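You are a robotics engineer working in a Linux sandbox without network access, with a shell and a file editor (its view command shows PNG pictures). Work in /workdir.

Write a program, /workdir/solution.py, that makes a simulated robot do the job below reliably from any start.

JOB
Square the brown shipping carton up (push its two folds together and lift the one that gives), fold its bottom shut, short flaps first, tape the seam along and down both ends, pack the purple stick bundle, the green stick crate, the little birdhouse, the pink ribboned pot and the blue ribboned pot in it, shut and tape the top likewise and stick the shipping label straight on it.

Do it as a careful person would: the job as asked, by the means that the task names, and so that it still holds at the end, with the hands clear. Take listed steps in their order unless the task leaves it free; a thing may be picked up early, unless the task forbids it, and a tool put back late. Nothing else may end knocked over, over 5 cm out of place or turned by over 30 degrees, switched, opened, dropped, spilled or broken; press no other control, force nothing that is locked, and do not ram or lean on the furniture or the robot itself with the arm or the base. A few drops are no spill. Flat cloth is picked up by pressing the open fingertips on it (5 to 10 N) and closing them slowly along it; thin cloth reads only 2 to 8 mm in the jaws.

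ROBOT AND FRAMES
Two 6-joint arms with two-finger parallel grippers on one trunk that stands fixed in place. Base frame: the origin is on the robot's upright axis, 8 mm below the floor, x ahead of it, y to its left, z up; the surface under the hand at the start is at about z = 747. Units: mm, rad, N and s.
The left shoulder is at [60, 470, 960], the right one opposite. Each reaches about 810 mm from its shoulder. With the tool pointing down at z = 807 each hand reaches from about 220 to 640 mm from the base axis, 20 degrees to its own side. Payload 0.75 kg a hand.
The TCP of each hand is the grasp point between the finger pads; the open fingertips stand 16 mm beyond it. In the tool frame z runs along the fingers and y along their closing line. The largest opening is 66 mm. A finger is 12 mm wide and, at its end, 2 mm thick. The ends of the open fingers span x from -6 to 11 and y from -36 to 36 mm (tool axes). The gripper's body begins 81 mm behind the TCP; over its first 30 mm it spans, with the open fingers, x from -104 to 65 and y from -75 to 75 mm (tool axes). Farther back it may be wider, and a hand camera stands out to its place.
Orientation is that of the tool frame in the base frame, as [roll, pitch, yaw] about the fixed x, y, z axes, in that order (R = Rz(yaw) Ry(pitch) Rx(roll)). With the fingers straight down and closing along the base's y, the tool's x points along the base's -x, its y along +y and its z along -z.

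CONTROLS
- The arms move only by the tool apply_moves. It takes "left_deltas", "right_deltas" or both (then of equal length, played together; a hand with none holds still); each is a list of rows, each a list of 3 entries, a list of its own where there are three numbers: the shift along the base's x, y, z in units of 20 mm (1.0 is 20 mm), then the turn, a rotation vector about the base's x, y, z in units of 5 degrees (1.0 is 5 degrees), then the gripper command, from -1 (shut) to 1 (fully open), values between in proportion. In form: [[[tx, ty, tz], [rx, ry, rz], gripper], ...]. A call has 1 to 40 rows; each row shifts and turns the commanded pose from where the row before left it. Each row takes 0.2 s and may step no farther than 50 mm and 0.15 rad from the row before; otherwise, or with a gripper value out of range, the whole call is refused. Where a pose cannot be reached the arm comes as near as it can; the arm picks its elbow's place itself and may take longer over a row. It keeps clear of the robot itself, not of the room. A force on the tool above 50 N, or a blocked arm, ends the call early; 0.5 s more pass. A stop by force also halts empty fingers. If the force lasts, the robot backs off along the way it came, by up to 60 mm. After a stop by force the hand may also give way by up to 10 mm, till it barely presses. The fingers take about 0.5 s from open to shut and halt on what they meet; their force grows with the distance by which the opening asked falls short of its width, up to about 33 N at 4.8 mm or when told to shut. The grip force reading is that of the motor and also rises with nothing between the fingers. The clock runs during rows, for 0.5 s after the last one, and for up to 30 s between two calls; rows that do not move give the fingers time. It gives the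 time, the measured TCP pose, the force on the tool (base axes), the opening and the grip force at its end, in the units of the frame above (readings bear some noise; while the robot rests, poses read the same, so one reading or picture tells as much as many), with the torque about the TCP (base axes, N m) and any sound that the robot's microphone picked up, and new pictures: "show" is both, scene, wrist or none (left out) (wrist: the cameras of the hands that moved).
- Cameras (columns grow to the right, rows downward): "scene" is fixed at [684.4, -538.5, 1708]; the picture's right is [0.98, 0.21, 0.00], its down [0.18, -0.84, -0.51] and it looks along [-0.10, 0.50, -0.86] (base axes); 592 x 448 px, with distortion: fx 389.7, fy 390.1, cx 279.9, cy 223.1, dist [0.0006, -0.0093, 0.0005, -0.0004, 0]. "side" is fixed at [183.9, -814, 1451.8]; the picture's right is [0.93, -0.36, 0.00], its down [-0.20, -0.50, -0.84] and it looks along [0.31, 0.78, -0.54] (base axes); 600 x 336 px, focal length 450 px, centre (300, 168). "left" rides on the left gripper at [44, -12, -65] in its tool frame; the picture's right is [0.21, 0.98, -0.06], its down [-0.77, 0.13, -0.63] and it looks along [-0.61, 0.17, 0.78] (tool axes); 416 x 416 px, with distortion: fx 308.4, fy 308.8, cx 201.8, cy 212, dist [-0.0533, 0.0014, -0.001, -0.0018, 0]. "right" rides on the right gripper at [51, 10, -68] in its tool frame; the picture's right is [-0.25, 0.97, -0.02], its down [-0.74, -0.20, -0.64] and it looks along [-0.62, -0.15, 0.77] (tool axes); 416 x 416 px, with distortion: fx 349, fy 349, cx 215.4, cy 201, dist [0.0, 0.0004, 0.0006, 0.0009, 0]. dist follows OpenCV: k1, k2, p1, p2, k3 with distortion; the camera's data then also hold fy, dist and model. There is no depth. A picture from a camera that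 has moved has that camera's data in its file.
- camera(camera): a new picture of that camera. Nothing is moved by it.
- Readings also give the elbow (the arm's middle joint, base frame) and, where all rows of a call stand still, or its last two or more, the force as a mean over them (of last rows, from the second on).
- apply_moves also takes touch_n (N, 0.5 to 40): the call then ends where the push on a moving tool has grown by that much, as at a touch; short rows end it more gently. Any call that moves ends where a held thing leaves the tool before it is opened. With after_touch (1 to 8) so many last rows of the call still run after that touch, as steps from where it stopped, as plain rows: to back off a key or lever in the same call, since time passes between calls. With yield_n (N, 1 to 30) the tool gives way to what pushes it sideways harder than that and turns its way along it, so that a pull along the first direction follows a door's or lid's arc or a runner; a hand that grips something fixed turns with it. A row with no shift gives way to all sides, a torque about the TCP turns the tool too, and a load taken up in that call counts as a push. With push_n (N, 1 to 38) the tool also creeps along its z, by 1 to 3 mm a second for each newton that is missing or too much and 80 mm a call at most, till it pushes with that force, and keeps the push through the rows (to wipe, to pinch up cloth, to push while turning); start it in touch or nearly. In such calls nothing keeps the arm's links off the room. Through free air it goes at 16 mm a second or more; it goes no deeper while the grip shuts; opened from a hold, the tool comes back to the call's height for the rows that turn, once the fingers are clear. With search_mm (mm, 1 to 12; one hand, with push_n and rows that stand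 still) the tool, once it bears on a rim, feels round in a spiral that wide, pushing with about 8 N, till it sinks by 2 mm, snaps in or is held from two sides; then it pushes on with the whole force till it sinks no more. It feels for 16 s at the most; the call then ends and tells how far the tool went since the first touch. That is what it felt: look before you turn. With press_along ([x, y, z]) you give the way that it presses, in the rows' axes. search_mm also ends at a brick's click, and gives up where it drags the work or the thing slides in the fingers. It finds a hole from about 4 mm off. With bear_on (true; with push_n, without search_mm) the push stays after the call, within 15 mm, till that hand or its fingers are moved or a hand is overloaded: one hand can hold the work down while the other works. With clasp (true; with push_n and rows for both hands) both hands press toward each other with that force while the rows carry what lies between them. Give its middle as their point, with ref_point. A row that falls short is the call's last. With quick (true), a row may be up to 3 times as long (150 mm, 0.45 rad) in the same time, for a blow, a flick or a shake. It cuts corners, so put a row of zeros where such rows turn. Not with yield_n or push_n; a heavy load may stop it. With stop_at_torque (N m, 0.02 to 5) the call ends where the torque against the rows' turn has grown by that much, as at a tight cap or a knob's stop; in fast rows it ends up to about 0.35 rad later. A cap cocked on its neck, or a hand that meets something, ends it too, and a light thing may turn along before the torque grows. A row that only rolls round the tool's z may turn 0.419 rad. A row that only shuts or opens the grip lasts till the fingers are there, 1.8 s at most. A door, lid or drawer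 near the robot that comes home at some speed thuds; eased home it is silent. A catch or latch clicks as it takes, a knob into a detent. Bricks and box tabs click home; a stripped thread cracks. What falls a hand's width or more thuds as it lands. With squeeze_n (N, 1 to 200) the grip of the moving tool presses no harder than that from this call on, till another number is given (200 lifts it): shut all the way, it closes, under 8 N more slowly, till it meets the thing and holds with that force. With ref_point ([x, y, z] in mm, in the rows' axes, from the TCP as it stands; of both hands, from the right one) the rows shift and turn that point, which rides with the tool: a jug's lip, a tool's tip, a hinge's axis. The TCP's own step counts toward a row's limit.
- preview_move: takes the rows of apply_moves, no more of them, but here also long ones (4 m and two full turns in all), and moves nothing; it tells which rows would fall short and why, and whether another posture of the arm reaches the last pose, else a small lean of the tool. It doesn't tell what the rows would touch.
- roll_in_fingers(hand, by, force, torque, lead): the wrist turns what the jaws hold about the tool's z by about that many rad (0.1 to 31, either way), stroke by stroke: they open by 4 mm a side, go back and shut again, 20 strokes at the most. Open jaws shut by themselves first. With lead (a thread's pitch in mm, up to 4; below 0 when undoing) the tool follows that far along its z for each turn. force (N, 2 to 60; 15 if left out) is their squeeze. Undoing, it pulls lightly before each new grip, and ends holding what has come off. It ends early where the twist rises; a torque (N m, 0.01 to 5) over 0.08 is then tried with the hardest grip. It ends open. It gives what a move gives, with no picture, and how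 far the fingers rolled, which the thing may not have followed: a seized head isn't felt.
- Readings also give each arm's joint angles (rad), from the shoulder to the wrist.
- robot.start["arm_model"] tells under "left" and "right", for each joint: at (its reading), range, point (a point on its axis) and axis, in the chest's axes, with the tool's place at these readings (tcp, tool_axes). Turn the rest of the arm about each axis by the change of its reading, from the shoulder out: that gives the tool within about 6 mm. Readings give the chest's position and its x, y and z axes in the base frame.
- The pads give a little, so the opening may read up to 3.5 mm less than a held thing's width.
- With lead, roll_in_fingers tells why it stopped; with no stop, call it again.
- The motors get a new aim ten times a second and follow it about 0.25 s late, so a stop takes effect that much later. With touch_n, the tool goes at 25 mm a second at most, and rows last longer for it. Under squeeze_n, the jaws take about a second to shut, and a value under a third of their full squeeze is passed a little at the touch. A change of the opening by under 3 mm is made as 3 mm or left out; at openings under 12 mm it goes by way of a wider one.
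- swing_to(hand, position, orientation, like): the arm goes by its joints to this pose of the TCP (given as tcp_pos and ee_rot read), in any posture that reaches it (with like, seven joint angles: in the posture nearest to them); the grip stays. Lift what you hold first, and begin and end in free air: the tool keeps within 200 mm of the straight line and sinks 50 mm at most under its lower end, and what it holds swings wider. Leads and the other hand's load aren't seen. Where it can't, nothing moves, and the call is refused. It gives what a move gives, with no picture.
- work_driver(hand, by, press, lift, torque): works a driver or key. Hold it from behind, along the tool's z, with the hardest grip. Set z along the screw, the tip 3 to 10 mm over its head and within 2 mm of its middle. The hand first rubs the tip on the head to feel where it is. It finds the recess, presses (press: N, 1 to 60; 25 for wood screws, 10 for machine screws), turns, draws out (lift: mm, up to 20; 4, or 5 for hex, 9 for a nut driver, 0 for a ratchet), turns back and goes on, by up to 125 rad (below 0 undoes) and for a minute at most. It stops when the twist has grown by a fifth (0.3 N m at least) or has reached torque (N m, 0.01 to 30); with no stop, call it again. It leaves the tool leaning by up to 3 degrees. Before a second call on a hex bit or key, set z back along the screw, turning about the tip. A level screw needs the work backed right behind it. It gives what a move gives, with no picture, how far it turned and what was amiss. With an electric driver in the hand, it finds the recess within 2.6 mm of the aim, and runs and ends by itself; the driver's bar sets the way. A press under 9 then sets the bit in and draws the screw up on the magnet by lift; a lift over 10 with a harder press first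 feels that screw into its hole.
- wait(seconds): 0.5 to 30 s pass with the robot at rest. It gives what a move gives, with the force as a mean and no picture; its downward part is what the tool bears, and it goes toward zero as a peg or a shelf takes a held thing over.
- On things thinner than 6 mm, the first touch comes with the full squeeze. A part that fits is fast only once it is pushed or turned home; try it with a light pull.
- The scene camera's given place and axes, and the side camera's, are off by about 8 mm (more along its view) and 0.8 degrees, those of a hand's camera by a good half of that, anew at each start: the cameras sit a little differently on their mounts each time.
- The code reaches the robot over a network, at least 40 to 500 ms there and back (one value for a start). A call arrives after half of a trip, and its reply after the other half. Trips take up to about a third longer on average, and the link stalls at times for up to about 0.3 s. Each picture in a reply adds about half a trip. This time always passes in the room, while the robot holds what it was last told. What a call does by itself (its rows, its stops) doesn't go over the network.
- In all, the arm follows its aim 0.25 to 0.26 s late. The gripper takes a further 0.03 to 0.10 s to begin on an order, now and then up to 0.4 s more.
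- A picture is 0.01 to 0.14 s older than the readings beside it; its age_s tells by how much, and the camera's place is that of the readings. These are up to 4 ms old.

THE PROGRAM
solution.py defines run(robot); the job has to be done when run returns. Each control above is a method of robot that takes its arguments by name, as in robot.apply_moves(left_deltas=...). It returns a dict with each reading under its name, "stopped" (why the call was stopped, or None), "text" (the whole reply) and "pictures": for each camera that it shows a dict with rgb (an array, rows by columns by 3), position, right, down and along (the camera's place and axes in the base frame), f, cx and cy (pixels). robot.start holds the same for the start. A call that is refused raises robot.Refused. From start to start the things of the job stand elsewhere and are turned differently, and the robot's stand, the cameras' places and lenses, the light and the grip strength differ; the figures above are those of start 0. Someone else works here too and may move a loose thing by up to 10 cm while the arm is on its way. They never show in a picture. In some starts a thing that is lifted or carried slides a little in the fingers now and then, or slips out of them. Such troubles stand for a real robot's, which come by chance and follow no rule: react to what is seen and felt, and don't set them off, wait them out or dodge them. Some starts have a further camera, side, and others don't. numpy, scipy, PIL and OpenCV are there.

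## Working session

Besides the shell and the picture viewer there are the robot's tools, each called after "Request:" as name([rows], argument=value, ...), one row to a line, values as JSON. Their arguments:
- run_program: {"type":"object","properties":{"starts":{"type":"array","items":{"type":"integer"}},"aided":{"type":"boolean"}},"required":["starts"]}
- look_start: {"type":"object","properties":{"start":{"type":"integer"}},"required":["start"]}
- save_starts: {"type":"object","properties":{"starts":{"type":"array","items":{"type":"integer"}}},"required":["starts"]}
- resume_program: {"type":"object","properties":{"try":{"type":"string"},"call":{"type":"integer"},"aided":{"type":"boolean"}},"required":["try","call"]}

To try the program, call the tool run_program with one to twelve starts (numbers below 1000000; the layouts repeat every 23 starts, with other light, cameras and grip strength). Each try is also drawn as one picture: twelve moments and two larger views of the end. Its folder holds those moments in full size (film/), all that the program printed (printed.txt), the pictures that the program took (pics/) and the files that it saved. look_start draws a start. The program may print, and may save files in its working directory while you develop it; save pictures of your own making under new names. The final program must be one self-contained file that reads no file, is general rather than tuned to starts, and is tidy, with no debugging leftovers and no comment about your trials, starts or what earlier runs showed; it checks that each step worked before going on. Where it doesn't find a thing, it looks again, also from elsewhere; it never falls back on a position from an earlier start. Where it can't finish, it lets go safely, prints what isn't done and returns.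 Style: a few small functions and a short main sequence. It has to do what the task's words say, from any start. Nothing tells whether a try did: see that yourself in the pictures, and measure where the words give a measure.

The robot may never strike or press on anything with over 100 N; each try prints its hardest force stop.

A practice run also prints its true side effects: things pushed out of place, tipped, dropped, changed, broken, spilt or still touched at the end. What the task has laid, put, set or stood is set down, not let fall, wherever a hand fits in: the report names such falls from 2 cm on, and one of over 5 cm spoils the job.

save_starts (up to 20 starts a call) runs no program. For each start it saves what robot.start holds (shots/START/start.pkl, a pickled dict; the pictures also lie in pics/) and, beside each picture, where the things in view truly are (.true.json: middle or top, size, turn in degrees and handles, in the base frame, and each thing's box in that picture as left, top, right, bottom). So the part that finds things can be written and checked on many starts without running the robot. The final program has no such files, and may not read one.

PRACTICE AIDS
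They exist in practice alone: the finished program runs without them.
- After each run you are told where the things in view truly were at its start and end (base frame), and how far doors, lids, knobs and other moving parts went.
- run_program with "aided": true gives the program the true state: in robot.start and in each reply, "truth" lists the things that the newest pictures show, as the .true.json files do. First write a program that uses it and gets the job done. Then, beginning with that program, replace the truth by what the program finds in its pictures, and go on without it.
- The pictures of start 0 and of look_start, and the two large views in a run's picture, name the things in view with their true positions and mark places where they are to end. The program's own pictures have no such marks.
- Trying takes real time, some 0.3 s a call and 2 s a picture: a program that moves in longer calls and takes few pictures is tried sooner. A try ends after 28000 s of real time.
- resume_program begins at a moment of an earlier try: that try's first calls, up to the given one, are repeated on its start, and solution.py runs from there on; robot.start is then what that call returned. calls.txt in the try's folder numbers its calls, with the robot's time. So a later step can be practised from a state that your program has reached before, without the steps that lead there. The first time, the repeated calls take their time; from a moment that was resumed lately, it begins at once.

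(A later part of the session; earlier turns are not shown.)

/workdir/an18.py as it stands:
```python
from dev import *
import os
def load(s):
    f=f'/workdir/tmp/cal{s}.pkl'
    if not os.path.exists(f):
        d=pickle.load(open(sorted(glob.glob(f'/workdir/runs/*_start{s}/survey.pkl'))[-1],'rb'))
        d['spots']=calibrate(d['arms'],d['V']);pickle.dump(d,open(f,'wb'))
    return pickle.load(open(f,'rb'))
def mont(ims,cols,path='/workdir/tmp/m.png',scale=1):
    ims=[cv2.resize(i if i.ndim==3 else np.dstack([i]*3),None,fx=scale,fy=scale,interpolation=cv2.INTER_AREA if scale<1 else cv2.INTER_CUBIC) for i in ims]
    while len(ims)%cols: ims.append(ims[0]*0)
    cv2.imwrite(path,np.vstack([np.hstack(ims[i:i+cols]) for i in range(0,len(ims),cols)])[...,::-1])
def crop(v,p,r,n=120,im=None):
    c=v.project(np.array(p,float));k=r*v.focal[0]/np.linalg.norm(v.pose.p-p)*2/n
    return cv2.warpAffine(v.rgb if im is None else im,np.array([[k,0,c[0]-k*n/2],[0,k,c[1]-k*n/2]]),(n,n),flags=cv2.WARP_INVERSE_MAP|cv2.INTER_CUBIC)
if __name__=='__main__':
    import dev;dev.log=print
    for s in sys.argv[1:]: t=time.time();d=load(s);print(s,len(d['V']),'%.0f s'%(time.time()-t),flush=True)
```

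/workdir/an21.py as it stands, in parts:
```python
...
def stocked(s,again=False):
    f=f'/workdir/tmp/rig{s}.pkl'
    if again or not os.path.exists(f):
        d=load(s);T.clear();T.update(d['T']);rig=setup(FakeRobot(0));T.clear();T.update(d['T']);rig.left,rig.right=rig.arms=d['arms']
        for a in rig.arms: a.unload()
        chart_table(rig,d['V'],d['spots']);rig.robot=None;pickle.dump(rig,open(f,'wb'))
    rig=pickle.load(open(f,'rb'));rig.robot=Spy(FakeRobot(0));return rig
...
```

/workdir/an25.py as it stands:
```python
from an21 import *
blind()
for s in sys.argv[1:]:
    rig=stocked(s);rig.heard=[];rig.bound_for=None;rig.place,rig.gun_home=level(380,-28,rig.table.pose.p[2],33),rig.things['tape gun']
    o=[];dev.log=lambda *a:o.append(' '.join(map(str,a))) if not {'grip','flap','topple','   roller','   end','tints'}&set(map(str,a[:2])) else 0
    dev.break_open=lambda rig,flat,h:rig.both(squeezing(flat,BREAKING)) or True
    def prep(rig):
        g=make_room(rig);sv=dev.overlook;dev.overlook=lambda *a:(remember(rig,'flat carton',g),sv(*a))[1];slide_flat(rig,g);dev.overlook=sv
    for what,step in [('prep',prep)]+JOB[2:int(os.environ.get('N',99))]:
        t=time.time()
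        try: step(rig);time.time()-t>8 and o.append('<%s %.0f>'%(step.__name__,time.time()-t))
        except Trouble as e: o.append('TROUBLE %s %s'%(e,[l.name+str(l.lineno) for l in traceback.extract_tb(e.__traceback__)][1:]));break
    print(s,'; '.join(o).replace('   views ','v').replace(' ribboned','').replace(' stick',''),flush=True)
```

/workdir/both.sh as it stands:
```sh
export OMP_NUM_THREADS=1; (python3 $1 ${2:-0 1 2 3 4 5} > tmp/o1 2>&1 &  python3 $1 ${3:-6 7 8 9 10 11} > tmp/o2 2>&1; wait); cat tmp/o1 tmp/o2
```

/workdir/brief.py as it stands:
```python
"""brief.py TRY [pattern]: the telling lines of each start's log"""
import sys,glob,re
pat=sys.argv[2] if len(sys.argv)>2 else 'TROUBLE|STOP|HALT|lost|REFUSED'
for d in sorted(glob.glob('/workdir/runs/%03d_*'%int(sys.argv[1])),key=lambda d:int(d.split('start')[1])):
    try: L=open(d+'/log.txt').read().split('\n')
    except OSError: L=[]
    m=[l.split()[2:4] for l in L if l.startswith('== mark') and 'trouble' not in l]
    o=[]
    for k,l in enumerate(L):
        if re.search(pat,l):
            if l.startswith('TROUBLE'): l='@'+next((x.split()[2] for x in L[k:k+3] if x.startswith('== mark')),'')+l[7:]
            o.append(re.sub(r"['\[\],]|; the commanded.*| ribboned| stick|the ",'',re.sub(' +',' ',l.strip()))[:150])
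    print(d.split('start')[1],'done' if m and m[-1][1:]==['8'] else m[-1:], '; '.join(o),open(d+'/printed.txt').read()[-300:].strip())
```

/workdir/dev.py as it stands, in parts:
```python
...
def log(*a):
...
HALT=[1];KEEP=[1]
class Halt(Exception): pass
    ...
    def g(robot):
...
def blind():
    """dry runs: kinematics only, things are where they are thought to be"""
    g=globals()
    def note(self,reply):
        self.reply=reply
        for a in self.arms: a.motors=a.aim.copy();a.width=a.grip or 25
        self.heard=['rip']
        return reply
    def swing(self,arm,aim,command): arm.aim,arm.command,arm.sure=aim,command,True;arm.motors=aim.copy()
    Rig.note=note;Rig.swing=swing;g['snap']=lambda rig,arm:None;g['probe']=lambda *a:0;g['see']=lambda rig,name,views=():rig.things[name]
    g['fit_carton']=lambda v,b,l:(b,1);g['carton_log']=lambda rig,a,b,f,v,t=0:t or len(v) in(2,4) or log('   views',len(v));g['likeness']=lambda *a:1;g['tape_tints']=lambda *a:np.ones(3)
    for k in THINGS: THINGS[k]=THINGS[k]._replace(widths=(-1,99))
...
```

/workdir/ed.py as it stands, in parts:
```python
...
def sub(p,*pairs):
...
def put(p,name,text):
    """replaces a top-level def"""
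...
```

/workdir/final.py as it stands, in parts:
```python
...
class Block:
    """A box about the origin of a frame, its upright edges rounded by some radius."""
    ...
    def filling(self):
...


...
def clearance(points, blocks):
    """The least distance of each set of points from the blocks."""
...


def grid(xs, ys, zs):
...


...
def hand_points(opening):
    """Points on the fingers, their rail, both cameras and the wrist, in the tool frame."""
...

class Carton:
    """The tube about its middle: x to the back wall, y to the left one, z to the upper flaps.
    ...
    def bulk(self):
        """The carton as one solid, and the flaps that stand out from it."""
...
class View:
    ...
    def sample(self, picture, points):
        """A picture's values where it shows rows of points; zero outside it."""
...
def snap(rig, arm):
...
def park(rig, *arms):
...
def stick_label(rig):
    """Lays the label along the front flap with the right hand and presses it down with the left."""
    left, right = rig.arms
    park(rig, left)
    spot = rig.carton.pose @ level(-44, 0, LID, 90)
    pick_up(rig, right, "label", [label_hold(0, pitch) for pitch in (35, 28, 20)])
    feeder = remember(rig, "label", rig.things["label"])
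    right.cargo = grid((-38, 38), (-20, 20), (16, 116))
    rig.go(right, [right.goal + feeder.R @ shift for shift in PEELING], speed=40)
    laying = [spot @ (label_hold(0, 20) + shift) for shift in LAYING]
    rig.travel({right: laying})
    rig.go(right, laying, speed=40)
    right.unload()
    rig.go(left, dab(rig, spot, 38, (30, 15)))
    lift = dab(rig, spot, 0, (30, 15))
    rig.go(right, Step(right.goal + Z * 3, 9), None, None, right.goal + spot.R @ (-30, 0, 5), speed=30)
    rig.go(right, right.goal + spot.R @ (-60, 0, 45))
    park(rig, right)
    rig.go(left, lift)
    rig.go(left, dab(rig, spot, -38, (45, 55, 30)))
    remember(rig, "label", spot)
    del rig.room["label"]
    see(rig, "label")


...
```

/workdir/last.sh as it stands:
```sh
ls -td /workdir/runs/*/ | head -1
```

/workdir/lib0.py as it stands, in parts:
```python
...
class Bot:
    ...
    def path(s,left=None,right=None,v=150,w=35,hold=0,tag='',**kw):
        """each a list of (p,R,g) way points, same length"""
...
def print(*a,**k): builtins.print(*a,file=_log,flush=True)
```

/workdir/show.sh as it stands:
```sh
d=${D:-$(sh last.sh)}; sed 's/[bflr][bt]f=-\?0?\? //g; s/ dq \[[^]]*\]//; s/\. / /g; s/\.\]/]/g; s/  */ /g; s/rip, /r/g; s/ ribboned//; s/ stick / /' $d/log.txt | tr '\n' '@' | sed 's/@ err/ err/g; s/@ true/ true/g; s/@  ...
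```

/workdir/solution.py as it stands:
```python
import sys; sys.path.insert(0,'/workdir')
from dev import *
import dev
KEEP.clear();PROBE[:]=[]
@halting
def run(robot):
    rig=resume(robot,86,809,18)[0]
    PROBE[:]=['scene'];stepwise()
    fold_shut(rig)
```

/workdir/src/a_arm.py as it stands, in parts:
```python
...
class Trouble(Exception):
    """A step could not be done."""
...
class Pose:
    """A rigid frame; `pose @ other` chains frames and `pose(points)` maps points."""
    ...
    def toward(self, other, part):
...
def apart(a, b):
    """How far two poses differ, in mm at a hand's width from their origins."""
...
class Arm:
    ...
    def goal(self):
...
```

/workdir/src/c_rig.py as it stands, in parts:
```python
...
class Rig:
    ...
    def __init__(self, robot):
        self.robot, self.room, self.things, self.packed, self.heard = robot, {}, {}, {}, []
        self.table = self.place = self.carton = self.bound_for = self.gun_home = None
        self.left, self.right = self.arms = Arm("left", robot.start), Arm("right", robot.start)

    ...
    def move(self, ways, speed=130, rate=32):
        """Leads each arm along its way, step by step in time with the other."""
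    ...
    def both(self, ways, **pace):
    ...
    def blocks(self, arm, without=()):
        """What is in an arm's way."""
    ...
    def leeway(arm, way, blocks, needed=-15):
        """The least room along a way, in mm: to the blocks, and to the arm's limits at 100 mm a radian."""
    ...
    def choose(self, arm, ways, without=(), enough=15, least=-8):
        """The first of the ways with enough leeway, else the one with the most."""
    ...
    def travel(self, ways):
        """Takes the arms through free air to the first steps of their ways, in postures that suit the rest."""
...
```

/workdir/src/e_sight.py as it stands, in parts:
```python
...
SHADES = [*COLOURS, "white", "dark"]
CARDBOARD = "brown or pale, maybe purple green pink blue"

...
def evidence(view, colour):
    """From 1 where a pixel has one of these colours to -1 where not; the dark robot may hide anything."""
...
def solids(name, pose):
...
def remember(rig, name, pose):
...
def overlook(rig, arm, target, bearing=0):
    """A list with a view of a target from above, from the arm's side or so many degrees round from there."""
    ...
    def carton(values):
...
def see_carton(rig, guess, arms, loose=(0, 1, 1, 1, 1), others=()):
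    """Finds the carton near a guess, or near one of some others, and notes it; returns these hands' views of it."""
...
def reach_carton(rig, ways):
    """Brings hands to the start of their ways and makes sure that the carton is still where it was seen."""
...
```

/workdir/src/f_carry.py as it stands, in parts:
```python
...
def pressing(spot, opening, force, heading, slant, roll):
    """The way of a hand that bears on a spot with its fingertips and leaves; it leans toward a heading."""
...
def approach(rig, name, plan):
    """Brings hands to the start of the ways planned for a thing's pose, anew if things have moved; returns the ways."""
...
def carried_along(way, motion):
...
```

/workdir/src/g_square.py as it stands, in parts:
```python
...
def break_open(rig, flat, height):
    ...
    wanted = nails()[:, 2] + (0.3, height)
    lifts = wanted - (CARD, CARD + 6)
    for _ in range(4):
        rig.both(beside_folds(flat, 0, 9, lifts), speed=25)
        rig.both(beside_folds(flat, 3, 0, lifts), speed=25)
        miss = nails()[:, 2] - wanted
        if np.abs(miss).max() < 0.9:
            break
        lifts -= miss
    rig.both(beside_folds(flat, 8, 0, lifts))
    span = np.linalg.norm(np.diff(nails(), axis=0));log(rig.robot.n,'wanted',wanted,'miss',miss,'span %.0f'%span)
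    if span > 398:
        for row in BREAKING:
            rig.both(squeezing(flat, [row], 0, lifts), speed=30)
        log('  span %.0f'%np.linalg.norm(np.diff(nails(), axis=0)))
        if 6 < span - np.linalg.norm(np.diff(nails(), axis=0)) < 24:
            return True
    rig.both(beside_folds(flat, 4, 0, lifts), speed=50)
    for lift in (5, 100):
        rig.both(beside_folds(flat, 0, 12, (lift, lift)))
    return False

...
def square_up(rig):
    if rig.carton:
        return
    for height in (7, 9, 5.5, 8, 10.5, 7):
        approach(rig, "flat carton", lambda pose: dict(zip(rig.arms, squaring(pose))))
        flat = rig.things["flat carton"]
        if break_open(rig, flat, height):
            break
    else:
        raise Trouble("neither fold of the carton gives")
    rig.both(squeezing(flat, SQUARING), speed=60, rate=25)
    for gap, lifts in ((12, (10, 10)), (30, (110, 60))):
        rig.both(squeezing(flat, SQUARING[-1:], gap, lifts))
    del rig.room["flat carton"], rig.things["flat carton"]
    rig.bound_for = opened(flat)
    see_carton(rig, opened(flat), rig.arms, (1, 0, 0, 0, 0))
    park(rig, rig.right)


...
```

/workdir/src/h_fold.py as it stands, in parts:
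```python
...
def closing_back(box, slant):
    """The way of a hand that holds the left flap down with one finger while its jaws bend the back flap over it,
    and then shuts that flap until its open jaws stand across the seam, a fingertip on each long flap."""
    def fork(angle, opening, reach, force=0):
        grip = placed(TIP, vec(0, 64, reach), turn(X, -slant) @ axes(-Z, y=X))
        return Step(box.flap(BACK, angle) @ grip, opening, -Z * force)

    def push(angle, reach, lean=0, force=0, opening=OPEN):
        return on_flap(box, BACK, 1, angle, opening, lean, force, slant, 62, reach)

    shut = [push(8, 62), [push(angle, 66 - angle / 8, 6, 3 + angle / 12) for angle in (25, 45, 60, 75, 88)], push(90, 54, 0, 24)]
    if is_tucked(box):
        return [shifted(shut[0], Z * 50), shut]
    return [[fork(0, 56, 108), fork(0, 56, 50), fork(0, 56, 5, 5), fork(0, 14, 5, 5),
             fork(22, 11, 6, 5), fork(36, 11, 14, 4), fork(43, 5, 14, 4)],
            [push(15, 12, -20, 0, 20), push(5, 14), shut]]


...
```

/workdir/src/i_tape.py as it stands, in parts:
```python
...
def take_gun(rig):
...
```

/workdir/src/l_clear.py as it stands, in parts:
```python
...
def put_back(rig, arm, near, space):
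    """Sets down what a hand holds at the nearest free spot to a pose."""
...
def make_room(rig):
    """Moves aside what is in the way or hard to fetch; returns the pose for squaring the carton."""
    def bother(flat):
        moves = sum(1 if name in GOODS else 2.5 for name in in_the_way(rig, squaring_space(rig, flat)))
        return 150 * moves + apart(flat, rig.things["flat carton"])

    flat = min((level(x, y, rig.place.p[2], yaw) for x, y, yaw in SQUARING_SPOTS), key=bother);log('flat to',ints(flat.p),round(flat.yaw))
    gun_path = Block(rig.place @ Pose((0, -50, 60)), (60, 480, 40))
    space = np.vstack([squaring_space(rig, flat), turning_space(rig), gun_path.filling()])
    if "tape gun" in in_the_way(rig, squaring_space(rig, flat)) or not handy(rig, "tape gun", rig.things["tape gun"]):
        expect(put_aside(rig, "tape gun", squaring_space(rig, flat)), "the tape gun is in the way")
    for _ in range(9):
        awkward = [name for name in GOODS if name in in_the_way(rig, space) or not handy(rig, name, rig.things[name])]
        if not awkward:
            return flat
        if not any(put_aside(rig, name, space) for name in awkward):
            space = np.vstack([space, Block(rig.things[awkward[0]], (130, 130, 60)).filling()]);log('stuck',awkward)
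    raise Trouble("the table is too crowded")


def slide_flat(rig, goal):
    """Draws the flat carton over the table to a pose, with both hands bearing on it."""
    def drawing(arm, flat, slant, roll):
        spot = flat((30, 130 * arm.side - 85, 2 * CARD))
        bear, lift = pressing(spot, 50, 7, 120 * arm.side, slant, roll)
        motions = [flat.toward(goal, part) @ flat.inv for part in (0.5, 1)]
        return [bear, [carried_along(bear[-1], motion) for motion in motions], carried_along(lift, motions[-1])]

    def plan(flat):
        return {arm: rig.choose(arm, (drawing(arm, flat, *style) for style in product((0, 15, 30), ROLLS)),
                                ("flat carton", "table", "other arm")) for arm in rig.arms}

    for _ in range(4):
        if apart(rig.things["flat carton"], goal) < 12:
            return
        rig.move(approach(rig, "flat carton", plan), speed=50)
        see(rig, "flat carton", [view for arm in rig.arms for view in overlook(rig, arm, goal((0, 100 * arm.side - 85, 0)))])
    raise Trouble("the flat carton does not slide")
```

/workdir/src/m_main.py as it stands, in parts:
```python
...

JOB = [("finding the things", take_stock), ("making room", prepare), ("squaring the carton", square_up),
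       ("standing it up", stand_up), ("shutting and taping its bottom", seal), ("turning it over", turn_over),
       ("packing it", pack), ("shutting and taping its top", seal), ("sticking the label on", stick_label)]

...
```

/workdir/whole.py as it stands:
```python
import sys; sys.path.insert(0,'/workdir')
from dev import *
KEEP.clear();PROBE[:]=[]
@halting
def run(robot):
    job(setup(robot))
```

```bash
cd /workdir && sh show.sh | sed 's/lsr=7? //' | cut -c1-150 | tail -n +7 | head -14;  sh show.sh | tail -1
```

```text
## 870 fork [449, 21, 788] -57.0 90 btf=-10 ftf=35 ltf=90 rtf=96 bw=92 err [-1 4 -5] [-2 -1 -3] [5.3, 16.2]
## 876 [449, 21, 788] -57.0 90 btf=-10 ftf=35 ltf=90 rtf=83 bw=92 err [-2 3 -5] [-0 -1 -1] [5.3, 0.0] err F [0 2 9] [-3 -1 -9]
## 878 [449, 21, 788] -57.0 90 btf=-10 ftf=35 ltf=90 rtf=83 bw=92 err [-2 3 -5] [ 1 0 -2] [5.3, 0.0] err F [-1 3 9] [-7 -9 3]
## 880 [449, 21, 788] -57.0 90 btf=-4 ftf=35 ltf=90 rtf=83 bw=92 err [-2 3 -5] [ 0 0 -4] [5.3, 0.0] err F [1 4 8] [-9 -11 0]
## 882 [454, 27, 787] -55.0 90 btf=6 ftf=34 ltf=89 rtf=83 bw=92 err [ 1 6 -5] [ 1 -3 -6] [5.7, 0.0] err F [2 8 9] [-15 -21 5]
!! STOP call 883 stopped in row 2 (left hand): the held thing left the tool; the commanded pose is now the measured one
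## 885 [456, 28, 788] -49.0 90 btf=24 ftf=30 ltf=88 rtf=85 bw=90 err [-1 2 -3] [ 1 -2 -1] [6.2, 0.0] err F [0 11 0] [-2 -1 -4]
## 887 [455, 27, 788] -49.0 90 btf=42 ftf=30 ltf=88 rtf=86 bw=90 err [-3 0 -4] [ 0 -1 -3] [6.2, 0.0] err F [0 10 -1] [-12 -12 4]
## 889 [455, 26, 788] -48.0 90 btf=60 ftf=30 ltf=88 rtf=88 bw=90 err [-3 -1 -4] [-1 -1 -5] [6.3, 0.0] err F [0 5 -1] [-11 -10 6]
## 891 [454, 25, 788] -48.0 90 btf=79 ftf=29 ltf=89 rtf=89 bw=90 err [-3 -1 -3] [-2 -0 -6] [6.4, 0.0] err F [0 5 -1] [-10 -10 8]
## 893 [456, 27, 788] -48.0 90 btf=90 ftf=28 ltf=90 rtf=90 bw=90 err [-2 -0 -3] [-2 -0 -2] [6.4, 0.0] err F [-2 3 -3] [-10 -12 16]
## 895 [457, 27, 788] -48.0 90 btf=90 ftf=28 ltf=90 rtf=90 bw=90 err [-1 1 -3] [-2 1 -2] [6.6, 0.0] err F [0 4 -5] [-4 -2 17]
## 896 front [457, 27, 788] -48.0 90 btf=90 ftf=28 ltf=90 rtf=90 bw=90 err [-1 1 -3] [-2 1 -2] [6.6, 0.0]
## 898 [457, 27, 788] -48.0 90 btf=90 ftf=6 ltf=90 rtf=90 bw=90 err [ 0 -0 2] [-1 1 -1] [20.4, 0.0] err F [-2 0 -9] [-3 -2 17]
923 box [391 -31 791] moved [13 -6] 10 shear 0 [90 90 90 90] 0.98 2 true lsr=7 btf=90 ltf=90 ftf=90 rtf=90 bw=90 walls off [1 -1 0] [1 -2 0] [1 -3 0]
```

```bash
cd /workdir && python3 - <<'E'
import sys; sys.path.insert(0,'/workdir')
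from ed import *
sub('h_','fork(36, 11, 14, 4), fork(43, 5, 14, 4)],','fork(38, 11, 14, 5), fork(54, 6, 15, 5)],','vec(0, 64, reach)','vec(0, 86, reach)')
E
cat > an30.py <<'E'
from an21 import *
for s in sys.argv[1:]:
    rig=stocked(s)
    for n in ('flat carton',*GOODS): rig.room.pop(n)
    for h in (FLAP_END,LID):
        box=Carton(rig.place+Z*h,0,(0,55,0,95))
        print(s,h,[(sl,round(rig.leeway(rig.left,closing_back(box,sl),rig.blocks(rig.left,('other arm',))))) for sl in (30,35,40,45,50,58,64)])
box=Carton(Pose(),0,(0,55,0,95))
for sl in (30,35,40,45,50,58,64):
    print(sl,[round(clearance(st.to(hand_points(st.grip)[:-1]),[Block(Pose(),(177,247,97.5))])) for st in closing_back(box,sl)[0]])
E
python3 an30.py 18 16 3
```

```text
18 136.0 [(30, 30), (35, 30), (40, 30), (45, 30), (50, -3), (58, 18), (64, 28)]
18 52.25 [(30, 30), (35, 30), (40, 5), (45, -246), (50, 17), (58, 29), (64, 29)]
16 136.0 [(30, 30), (35, 30), (40, 30), (45, 30), (50, 4), (58, 12), (64, 28)]
16 52.25 [(30, 30), (35, 30), (40, 12), (45, -232), (50, 13), (58, 29), (64, 29)]
3 136.0 [(30, 30), (35, 30), (40, 30), (45, 30), (50, 4), (58, 16), (64, 28)]
3 52.25 [(30, 30), (35, 30), (40, 14), (45, -213), (50, 18), (58, 29), (64, 29)]
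30 [107, 49, 4, 4, 1, 5, 4]
35 [106, 48, 3, 3, 1, 5, 4]
40 [106, 48, 3, 3, 1, 5, 3]
45 [106, 48, 3, 3, 0, 4, 3]
50 [105, 47, 2, 2, 0, 4, 2]
58 [105, 47, 2, 2, -1, 3, 0]
64 [104, 46, 1, 1, -1, 1, -2]
```

Request:
resume_program(try="086_start18", call=809, aided=true)

```text
start 18: the program ran to its end; ended at 1786 s after 124 calls; force stops 0; side effects: pc carton back top is still touched; pc carton front top is still touched; picture: runs/093_start18/film.png
truly, at the start (base frame, mm): brown shipping carton middle [452.0, 81.0, 737.0], turned -116.0 degrees; purple stick bundle middle [492.0, 294.0, 747.0], turned 3.0 degrees; brown shipping carton inside top [412.0, 100.0, 824.0], turned -116.0 degrees; green stick crate middle [344.0, 274.0, 751.0], turned 174.0 degrees; little birdhouse middle [615.0, 180.0, 766.0], turned -106.0 degrees; pink ribboned pot middle [515.0, 364.0, 766.0], turned 72.0 degrees; blue ribboned pot middle [405.0, 358.0, 766.0], turned 121.0 degrees; shipping label middle [586.0, -337.0, 810.0], turned -110.0 degrees; brown shipping carton back wall middle [379.0, -72.0, 747.0], turned to 178.0 degrees (shut 90.0, open 0.0); brown shipping carton back bottom flap middle [294.0, -32.0, 747.0], turned to 0.0 degrees (shut 90.0, open 0.0); brown shipping carton back top flap middle [463.0, -113.0, 747.0], turned to 0.0 degrees (shut 90.0, open 0.0); brown shipping carton front bottom flap middle [368.0, 121.0, 737.0], turned to 0.0 degrees (shut 90.0, open 0.0); brown shipping carton left wall middle [468.0, 112.0, 744.0], turned to 2.0 degrees (shut 90.0, open 0.0); brown shipping carton left bottom flap middle [386.0, 151.0, 744.0], turned to 0.0 degrees (shut 90.0, open 0.0); brown shipping carton front top flap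 middle [537.0, 40.0, 737.0], turned to 0.0 degrees (shut 90.0, open 0.0); brown shipping carton left top flap middle [549.0, 73.0, 744.0], turned to 0.0 degrees (shut 90.0, open 0.0)
truly, at the end (base frame, mm): brown shipping carton middle [461.0, 38.0, 787.0], turned -49.0 degrees; purple stick bundle middle [367.0, 9.0, 754.0], turned 175.0 degrees; brown shipping carton inside top [395.0, -19.0, 743.0], turned -49.0 degrees; green stick crate middle [416.0, -80.0, 758.0], turned 99.0 degrees; little birdhouse middle [374.0, 67.0, 773.0], turned -6.0 degrees; pink ribboned pot middle [347.0, -45.0, 771.0], turned -64.0 degrees; blue ribboned pot middle [476.0, -49.0, 773.0], turned 118.0 degrees; shipping label middle [586.0, -337.0, 810.0], turned -110.0 degrees; brown shipping carton left top flap middle [344.0, 40.0, 834.0], turned to 90.0 degrees (shut 90.0, open 0.0); brown shipping carton left wall middle [316.0, 72.0, 787.0], turned to 89.4 degrees (shut 90.0, open 0.0); brown shipping carton back top flap middle [363.0, -49.0, 838.0], turned to 90.3 degrees (shut 90.0, open 0.0); brown shipping carton front top flap middle [428.0, 10.0, 838.0], turned to 90.3 degrees (shut 90.0, open 0.0); brown shipping carton left bottom flap middle [344.0, 40.0, 741.0], turned to 89.7 degrees (shut 90.0, open 0.0); brown shipping carton back wall middle [331.0, -77.0, 787.0], turned to 90.6 degrees (shut 90.0, open 0.0); brown shipping carton back bottom flap middle [363.0, -49.0, 737.0], turned to 90.0 degrees (shut 90.0, open 0.0); brown shipping carton front bottom flap middle [428.0, 10.0, 737.0], turned to 90.0 degrees (shut 90.0, open 0.0)
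truly, parts that move: brown shipping carton back wall turns from 90 (shut) to 0 (open) degrees: 178 at the start, 90.6 to 178 on the way, 90.6 at the end; brown shipping carton back bottom flap turns from 90 (shut) to 0 (open) degrees: 0 at the start, 0 to 90 on the way, 90 at the end; brown shipping carton back top flap turns from 90 (shut) to 0 (open) degrees: 0 at the start, -39.5 to 90.3 on the way, 90.3 at the end; brown shipping carton front bottom flap turns from 90 (shut) to 0 (open) degrees: 0 at the start, 0 to 90 on the way, 90 at the end; brown shipping carton left wall turns from 90 (shut) to 0 (open) degrees: 2 at the start, 2 to 89.4 on the way, 89.4 at the end; brown shipping carton left bottom flap turns from 90 (shut) to 0 (open) degrees: 0 at the start, 0 to 89.8 on the way, 89.7 at the end; brown shipping carton front top flap turns from 90 (shut) to 0 (open) degrees: 0 at the start, -39.9 to 90.3 on the way, 90.3 at the end; brown shipping carton left top flap turns from 90 (shut) to 0 (open) degrees: 0 at the start, -39 to 97.4 on the way, 90 at the end
```

```bash
cd /workdir && sh show.sh | sed 's/lsr=7? //' | cut -c1-150 | tail -n +7 | head -12;  sh show.sh | tail -1
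```

```text
## 878 fork [451, 21, 792] -57.0 90 btf=-11 ftf=42 ltf=89 rtf=99 bw=92 err [ 0 5 -1] [-2 -1 -1] [5.7, 15.4]
## 886 [452, 18, 794] -57.0 90 btf=-11 ftf=43 ltf=89 rtf=84? bw=92 err [ 0 3 -2] [1 0 0] [6.0, 0.0] err F [-2 10 13] [1 3 -8]
## 888 [452, 18, 794] -57.0 90 btf=-11 ftf=43 ltf=89 rtf=84 bw=92 err [ 0 3 -2] [-0 -1 -1] [6.0, 0.0] err F [-2 8 13] [-7 -8 2]
## 890 [452, 18, 794] -57.0 90 btf=-7 ftf=43 ltf=89 rtf=84 bw=92 err [ 0 3 -2] [ 0 -1 -4] [6.0, 0.0] err F [-2 10 13] [-8 -11 0]
## 892 [454, 19, 794] -56.0 90 btf=8 ftf=43 ltf=88 rtf=85 bw=92 err [ 1 4 -1] [-0 -2 -4] [6.4, 0.0] err F [-1 10 13] [-14 -17 3]
## 894 [457, 22, 794] -54.0 90 btf=26 ftf=43 ltf=88 rtf=86 bw=91 err [ 2 4 -1] [ 1 -2 -4] [6.3, 0.0] err F [2 9 10] [-14 -15 2]
## 896 [458, 24, 793] -53.0 90 btf=44 ftf=43 ltf=87 rtf=87 bw=91 err [ 2 4 -1] [ 3 -3 -6] [6.2, 0.0] err F [2 11 12] [-11 -14 5]
## 898 [460, 26, 791] -52.0 90 btf=62 ftf=43 ltf=88 rtf=88 bw=91 err [ 2 3 -0] [ 5 -6 -7] [6.2, 0.0] err F [1 9 10] [-10 -16 8]
## 900 [461, 28, 790] -51.0 90 btf=81 ftf=43 ltf=89 rtf=89 bw=91 err [ 2 3 -0] [ 5 -7 -8] [6.2, 0.0] err F [0 11 10] [-9 -16 10]
## 902 [462, 31, 787] -51.0 90 btf=90 ftf=43 ltf=90 rtf=90 bw=91 err [ 4 4 -1] [ 7 -6 -2] [5.9, 0.0] err F [-3 10 12] [-10 -21 20]
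## 904 [463, 31, 787] -51.0 90 btf=90 ftf=43 ltf=90 rtf=90 bw=91 err [ 4 5 -1] [ 8 -5 -2] [6.0, 0.0] err F [-3 10 10] [-4 -16 23]
## 905 front [463, 31, 787] -51.0 90 btf=90 ftf=43 ltf=90 rtf=90 bw=91 err [ 4 5 -1] [ 8 -5 -2] [6.0, 0.0]
933 box [394 -21 791] moved [16 8] 9 shear 0 [90 90 90 90] 0.98 2 true lsr=7 btf=90 ltf=90 ftf=90 rtf=90 bw=91 walls off [1 -1 0] [1 -2 0] [0 -3 0]
```

```bash
cd /workdir && time sh both.sh an25.py "12 13 14 15 16 17" "18 19 20 21 22 2" | sed 's/<[a-z_]* [0-9]*>; //g; s/stowage \([0-9.]*\)[^;]*/stow \1/'
```

```text
Traceback (most recent call last):
  File "/workdir/an25.py", line 11, in <module>
    try: step(rig);time.time()-t>8 and o.append('<%s %.0f>'%(step.__name__,time.time()-t))
         ~~~~^^^^^
  File "/workdir/an25.py", line 8, in prep
    g=make_room(rig);sv=dev.overlook;dev.overlook=lambda *a:(remember(rig,'flat carton',g),sv(*a))[1];slide_flat(rig,g);dev.overlook=sv
  File "/workdir/src/l_clear.py", line 98, in make_room
    if not any(put_aside(rig, name, space) for name in awkward):
           ~~~^^^^^^^^^^^^^^^^^^^^^^^^^^^^^^^^^^^^^^^^^^^^^^^^^
  File "/workdir/src/l_clear.py", line 98, in <genexpr>
    if not any(put_aside(rig, name, space) for name in awkward):
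               ~~~~~~~~~^^^^^^^^^^^^^^^^^^
  File "/workdir/src/l_clear.py", line 75, in put_aside
    pick_up(rig, arm, name, fitting)
    ~~~~~~~^^^^^^^^^^^^^^^^^^^^^^^^^
  File "/workdir/src/f_carry.py", line 79, in pick_up
    grip = approach(rig, name, plan)[arm][-1].to
           ~~~~~~~~^^^^^^^^^^^^^^^^^
  File "/workdir/src/f_carry.py", line 39, in approach
    if max(apart(see(rig, one, views), before[one]) for one in {name, *strays(rig, views)}) < 15:
                                                                       ~~~~~~^^^^^^^^^^^^
  File "/workdir/src/e_sight.py", line 193, in strays
    return [name for name in GOODS if name not in rig.packed and any(astray(view, THINGS[name].colour) for view in views)]
                                                                 ~~~^^^^^^^^^^^^^^^^^^^^^^^^^^^^^^^^^^^^^^^^^^^^^^^^^^^^^
  File "/workdir/src/e_sight.py", line 193, in <genexpr>
    return [name for name in GOODS if name not in rig.packed and any(astray(view, THINGS[name].colour) for view in views)]
                                                                     ~~~~~~^^^^^^^^^^^^^^^^^^^^^^^^^^^
  File "/workdir/src/e_sight.py", line 190, in astray
    known = silhouette(view, [block.outline(-1, 1) for item in rig.things.items() for block in solids(*item)])
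  File "/workdir/src/e_sight.py", line 42, in silhouette
    canvas = np.zeros(view.rgb.shape[:2], np.uint8)
                      ^^^^^^^^
AttributeError: 'NoneType' object has no attribute 'rgb'
Traceback (most recent call last):
  File "/workdir/an25.py", line 11, in <module>
    try: step(rig);time.time()-t>8 and o.append('<%s %.0f>'%(step.__name__,time.time()-t))
         ~~~~^^^^^
  File "/workdir/an25.py", line 8, in prep
    g=make_room(rig);sv=dev.overlook;dev.overlook=lambda *a:(remember(rig,'flat carton',g),sv(*a))[1];slide_flat(rig,g);dev.overlook=sv
                                                                                                      ~~~~~~~~~~^^^^^^^
  File "/workdir/src/l_clear.py", line 118, in slide_flat
    rig.move(approach(rig, "flat carton", plan), speed=50)
             ~~~~~~~~^^^^^^^^^^^^^^^^^^^^^^^^^^
  File "/workdir/src/f_carry.py", line 39, in approach
    if max(apart(see(rig, one, views), before[one]) for one in {name, *strays(rig, views)}) < 15:
                                                                       ~~~~~~^^^^^^^^^^^^
  File "/workdir/src/e_sight.py", line 193, in strays
    return [name for name in GOODS if name not in rig.packed and any(astray(view, THINGS[name].colour) for view in views)]
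                                                                 ~~~^^^^^^^^^^^^^^^^^^^^^^^^^^^^^^^^^^^^^^^^^^^^^^^^^^^^^
  File "/workdir/src/e_sight.py", line 193, in <genexpr>
    return [name for name in GOODS if name not in rig.packed and any(astray(view, THINGS[name].colour) for view in views)]
                                                                     ~~~~~~^^^^^^^^^^^^^^^^^^^^^^^^^^^
  File "/workdir/src/e_sight.py", line 190, in astray
    known = silhouette(view, [block.outline(-1, 1) for item in rig.things.items() for block in solids(*item)])
  File "/workdir/src/e_sight.py", line 42, in silhouette
    canvas = np.zeros(view.rgb.shape[:2], np.uint8)
                      ^^^^^^^^
AttributeError: 'NoneType' object has no attribute 'rgb'
real	0m4.506s
user	0m5.321s
sys	0m0.161s
```

```bash
cd /workdir && python3 - <<'E'
import sys; sys.path.insert(0,'/workdir')
from ed import *
sub('dev.py',"g['likeness']=lambda *a:1;","g['likeness']=lambda *a:1;g['strays']=lambda *a:[];","a.width=a.grip or 25","a.width=a.grip or 21")
sub('l_','''        see(rig, "flat carton", [view''','''        remember(rig, "flat carton", goal)
        see(rig, "flat carton", [view''')
sub('an25.py',"[('prep',prep)]+JOB[2:","JOB[1:","'   roller',","'   roller','   pinch',")
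E
time sh both.sh an25.py "12 13 14 15 16 17" "18 19 20 21 22 2" | sed 's/<[a-z_]* [0-9]*>; //g; s/stowage \([0-9.]*\)[^;]*/stow \1/' | tail -n 14
```

```text
12 flat to [430 -20 737] 0; aside purple bundle left [355 141] to [381 221] 10; aside green crate left [484 144] to [530 152] 0; back [0 0] 0; stow 3.5; back [0 0] 0
13 flat to [430 120 746] -6; back [68 -56] 0; stow 6.0; back [0 0] 0
14 flat to [430 60 734] -12; aside blue pot left [608 144] to [634 144] 0; back [0 -46] -21; stow 7.5; back [0 0] 0
15 flat to [430 120 746] 0; aside tape gun right [454 -237] to [489 -272] -10; back [109 36] 48; stow 6.5; back [0 0] 0
16 flat to [430 40 743] -12; aside tape gun right [424 -357] to [424 -357] -21; aside blue pot left [603 120] to [630 103] 0; back [9 -36] -21; stow 7.0; back [0 0] 10
17 flat to [450 80 736] -12; aside pink pot left [733 268] to [724 285] 0; back [26 -46] -21; stow 7.5; back [0 0] -10
18 flat to [430 80 739] 0; back [9 -46] 0; stow 6.5; back [0 0] 0
19 flat to [430 60 740] -12; aside little birdhouse right [619 -38] to [636 -132] 0; back [26 -36] -10; stow 7.0; back [0 0] 0
20 flat to [450 120 750] 0; aside tape gun right [426 -252] to [426 -308] -34; back [126 26] 21; stow 6.5; back [0 -9] 0
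21 flat to [450 20 744] -6; aside purple bundle left [361 181] to [361 227] 10; aside green crate left [459 140] to [433 266] -10; back [0 -17] 0; stow 6.5; back [0 0] 0
22 flat to [430 60 745] -12; aside tape gun right [421 -336] to [421 -345] -10; aside pink pot left [437 222] to [437 302] 0; back [36 -46] -21; stow 6.5; back [0 0] -10
2 flat to [430 80 735] 0; aside tape gun right [436 -189] to [530 -333] -21; back [109 -17] -21; stow 7.0; back [36 -68] -10
real	2m36.921s
user	4m50.462s
sys	0m5.833s
```

```bash
cd /workdir && cat > /tmp/p5.py <<'E'
import sys; sys.path.insert(0,'/workdir')
from ed import *
put('l_','slide_flat','''
def drawing(rig, arm, spot, start, goal):
    """The way of a hand that bears on a spot of the carton and draws it from one pose to another."""
    def way(slant, roll):
        bear, lift = pressing(start(spot), 50, 7, 120 * arm.side, slant, roll)
        return [bear, [carried_along(bear[-1], motion) for motion in motions], carried_along(lift, motions[-1])]

    motions = [start.toward(goal, part) @ start.inv for part in (0.5, 1)]
    return rig.choose(arm, (way(*style) for style in product((0, 15, 30), ROLLS)), ("flat carton", "carton", "table", "other arm"))


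def slide_flat(rig, goal):
    def plan(flat):
        return {arm: drawing(rig, arm, (30, 130 * arm.side - 85, 2 * CARD), flat, goal) for arm in rig.arms}

    for _ in range(4):
        if apart(rig.things["flat carton"], goal) < 12:
            return
        rig.move(approach(rig, "flat carton", plan), speed=50)
        remember(rig, "flat carton", goal)
        see(rig, "flat carton", [view for arm in rig.arms for view in overlook(rig, arm, goal((0, 100 * arm.side - 85, 0)))])
    raise Trouble("the flat carton does not slide")
''')
sub('m_','''JOB = [''','''def tidy_up(rig):
    """Takes the hands away; if the carton has kept the gun from its own place, that is seen to first."""
    box = rig.carton
    if apart(rig.things["tape gun"], rig.gun_home) > 35:
        if clearance(box.bulk()[0].filling(), solids("tape gun", rig.gun_home)) < 20:
            rig.bound_for = box.but(pose=box.pose + Y * 110)
            way = drawing(rig, rig.left, Z * LID, box.pose, rig.bound_for.pose)
            reach_carton(rig, {rig.left: way})
            rig.go(rig.left, way, speed=50)
            see_carton(rig, rig.bound_for, rig.arms)
        take_gun(rig)
        put_back(rig, rig.right, rig.gun_home, rig.carton.bulk()[0].filling())
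    park(rig, *rig.arms)


JOB = [''','''("sticking the label on", stick_label)]''','''("sticking the label on", stick_label),
       ("putting the gun back", tidy_up)]''')
sub('k_','''    rig.travel({right: laying})
''','''    rig.travel({right: laying})
    view = snap(rig, right);log('   label in hand',view.sample(evidence(view, "white"), (right.pose @ right.hold.inv)(grid((-30,-15,0,20),(-20,20),(0,))[None])));dump(rig,view)
''')
sub('brief.py',"m[-1][1:]==['8']","m[-1][1:]==['9']")
sub('e_','''"brown or pale, maybe purple green pink blue"''','''"brown or pale, maybe purple green pink blue"''')
E
python3 /tmp/p5.py; cat >> dev.py <<'E'
def dump(rig,x): pickle.dump(x,open(f'dump{rig.robot.n}.pkl','wb'))
E
grep -E "wanted|  span" runs/08[0-6]*/log.txt runs/07*/log.txt | sed 's/runs.//; s/.log.txt//' | tr '\n' ' ' | sed 's/ [0-9]*_start[0-9]*:  span/ ->/g; s/ \(0[0-9][0-9]_\)/\n\1/g' | cut -c1-90
```

```text
086_start12:227 wanted [2.  7.4] miss [-0.5 -3.1] span 410 -> 410
086_start12:255 wanted [2.  9.4] miss [ 0.1 -0.4] span 411 -> 364
086_start12:291 wanted [2.3 5.4] miss [ 0.2 -1.2] span 410
086_start13:185 wanted [2.4 9.4] miss [0.2 0.4] span 411 -> 400
086_start14:236 wanted [-0.3  6. ] miss [ 0.4 -1.5] span 411 -> 400
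086_start15:220 wanted [-0.2  4.7] miss [ 0.6 -0.5] span 411 -> 400
086_start16:238 wanted [-0.6  4.1] miss [-0.9  0.3] span 410 -> 399
086_start17:251 wanted [0.7 7.1] miss [4.  1.2] span 412 -> 401
086_start18:238 wanted [0.3 6.2] miss [ 0.6 -2.1] span 411 -> 400
086_start19:201 wanted [2.9 5.6] miss [-0.2  0.3] span 411 -> 400
086_start20:220 wanted [0.7 6.7] miss [ 2.8 -2.1] span 410 -> 411
086_start20:257 wanted [1.  9.2] miss [-0.7 -1.6] span 410 -> 399
077_start7:219 wanted [ 3.5 10.5] miss [ 4.7 -2.3] span 410 -> 410
077_start7:250 wanted [ 3.7 12.2] miss [-0.2 -0.6] span 412 -> 401 
```

```bash
cd /workdir && D=runs/086_start12 sh show.sh | tail -12; ls runs/086_start12/film; ls runs/086_start12/pics/*.png | tail -8 | xargs python3 mont.py tmp/m.png 4 0.6
```

```text
== mark 201 1 making room 98s clock 419
209 saw flat carton [432 -22 737] 0 0.99 err [2 0]
227 wanted [2 7.4] miss [-0.5 -3.1] span 410
 span 410
241 saw flat carton [430 -21 737] 1 0.99 err [3 1]
255 wanted [2 9.4] miss [ 0.1 -0.4] span 411
 span 364
269 saw flat carton [425 -52 737] 1 0.99 err [3 1]
276 saw flat carton [424 -52 737] 1 0.99 err [2 1]
291 wanted [2.3 5.4] miss [ 0.2 -1.2] span 410
!! STOP call 294 stopped in row 4 (left hand): the force on the tool passed its limit at 50 N (the readings are from after the 
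HALT Halt() [16, 6, 120, 44, 76, 55, 70, 54, 26, 31]
00_0s.png
01_27s.png
02_60s.png
03_80s.png
04_105s.png
05_139s.png
06_182s.png
07_230s.png
08_303s.png
09_360s.png
10_450s.png
11_540s.png
```

View /workdir/tmp/m.png

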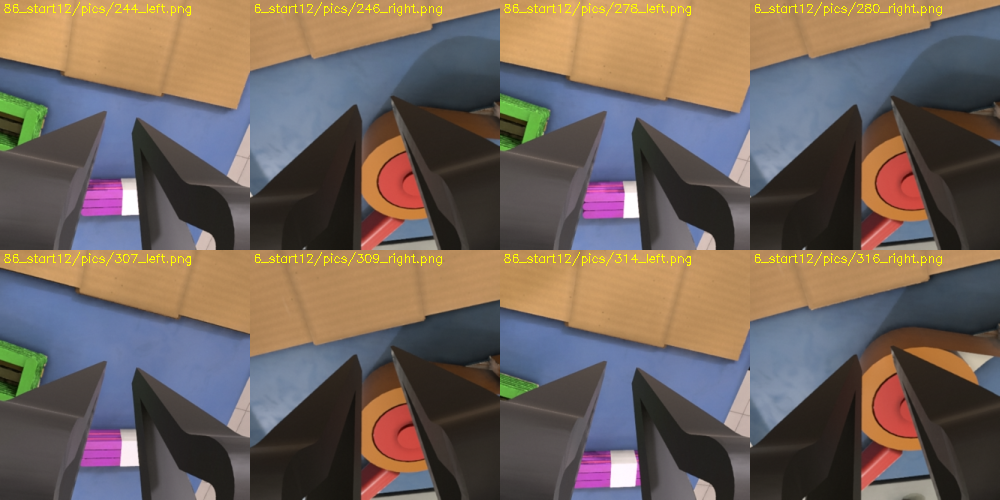

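```bash
cd /workdir && cat > /tmp/p6.py <<'E'
import sys; sys.path.insert(0,'/workdir')
from ed import *
sub('g_','''    for _ in range(4):
        rig.both(beside''','''    for gain in (1, 0.8, 0.6, 0.5, 0.5, 0.5, 0.5, 0):
        rig.both(beside''','lifts -= miss','lifts -= gain * miss',"'span %.0f'%span)","gain,'span %.0f'%span)",
'''[row], 0, lifts), speed=30)''','''[row], 0, lifts), speed=30);log('  F',*[round(np.linalg.norm(rig.robot.last[a.name+'_contact_force'])) for a in rig.arms])''',
'''(7, 9, 5.5, 8, 10.5, 7):
''','''(7.2, 8, 6.4, 7.2, 9, 5.5):
        slide_flat(rig, rig.flat_place)
''','''            break
    else:
        raise Trouble("neither''','''            break
        see(rig, "flat carton", [snap(rig, arm) for arm in rig.arms])
    else:
        raise Trouble("neither''')
sub('l_','''; returns the pose for squaring the carton."""''',''', having chosen where the carton is to be squared."""''','''    flat = min((level''','''    flat = rig.flat_place = min((level''','            return flat\n','            return\n')
put('m_','prepare','')
sub('m_','"making room", prepare','"making room", make_room','the job\n\n\ndef','the job\n\ndef')
sub('c_','self.table = self.place =','self.table = self.flat_place = self.place =')
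sub('whole.py','KEEP.clear();','KEEP.clear();HALT.clear();')
E
python3 /tmp/p6.py; sh both.sh an25.py "2 0 1" "3 4 5" | sed 's/<[a-z_]* [0-9]*>; //g; s/stowage \([0-9.]*\)[^;]*/stow \1/' | tail -n 14; cp whole.py solution.py
```

```text
    try: step(rig);time.time()-t>8 and o.append('<%s %.0f>'%(step.__name__,time.time()-t))
         ~~~~^^^^^
  File "/workdir/src/k_label.py", line 35, in stick_label
    view = snap(rig, right);log('   label in hand',view.sample(evidence(view, "white"), (right.pose @ right.hold.inv)(grid((-30,-15,0,20),(-20,20),(0,))[None])));dump(rig,view)
                                                   ^^^^^^^^^^^
AttributeError: 'NoneType' object has no attribute 'sample'
Traceback (most recent call last):
  File "/workdir/an25.py", line 11, in <module>
    try: step(rig);time.time()-t>8 and o.append('<%s %.0f>'%(step.__name__,time.time()-t))
         ~~~~^^^^^
  File "/workdir/src/k_label.py", line 35, in stick_label
    view = snap(rig, right);log('   label in hand',view.sample(evidence(view, "white"), (right.pose @ right.hold.inv)(grid((-30,-15,0,20),(-20,20),(0,))[None])));dump(rig,view)
                                                   ^^^^^^^^^^^
AttributeError: 'NoneType' object has no attribute 'sample'
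```

```bash
cd /workdir && sed -i "s/view = snap(rig, right);log('   label in hand'/view = snap(rig, right);view and log('   label in hand'/; s/;dump(rig,view)/;view and dump(rig,view)/" src/k_label.py; sh both.sh an25.py "2 0 1 6 7 8" "3 4 5 9 10 11" | sed 's/<[a-z_]* [0-9]*>; //g; s/stowage \([0-9.]*\)[^;]*/stow \1/; s/aside \([a-z]*\) [a-z]* \([lr]\)[a-z]* [^;]*/\1 \2/g' | tail -n 14
```

```text
2 flat to [430 80 735] 0; tape r; back [109 -17] -21; stow 7.0; back [36 -68] -10; back [26 -17] -10
0 flat to [465 80 753] -12; back [17 -56] -21; stow 6.5; back [0 0] 0
1 flat to [465 40 752] -6; tape r; back [-17 -36] 10; stow 6.5; back [0 -9] 10
6 flat to [430 -40 735] 0; tape r; purple l; green l; little l; back [0 0] -10; stow 7.5; back [0 0] -10
7 flat to [430 80 731] -6; purple l; back [46 -26] 10; stow 7.5; back [0 0] 0
8 flat to [465 20 744] -12; pink l; green l; blue l; back [0 -9] 0; stow 6.5; back [0 0] 0
3 flat to [430 100 753] 0; purple l; little l; back [36 -56] 0; stow 6.5; back [0 0] 0
4 flat to [450 20 735] -12; tape r; purple l; little l; back [9 -9] -21; stow 7.5; back [0 0] -10
5 flat to [430 100 733] 0; purple l; pink l; back [9 -56] 0; stow 7.5; back [0 0] 0
9 flat to [430 -40 737] 0; purple r; green l; pink l; back [0 0] 0; stow 6.0; back [0 0] 0
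10 flat to [465 40 747] -12; back [0 -36] 0; stow 5.5; back [0 0] 0
11 flat to [465 120 740] 0; tape r; back [109 46] 10; stow 6.5; back [0 0] 0
```

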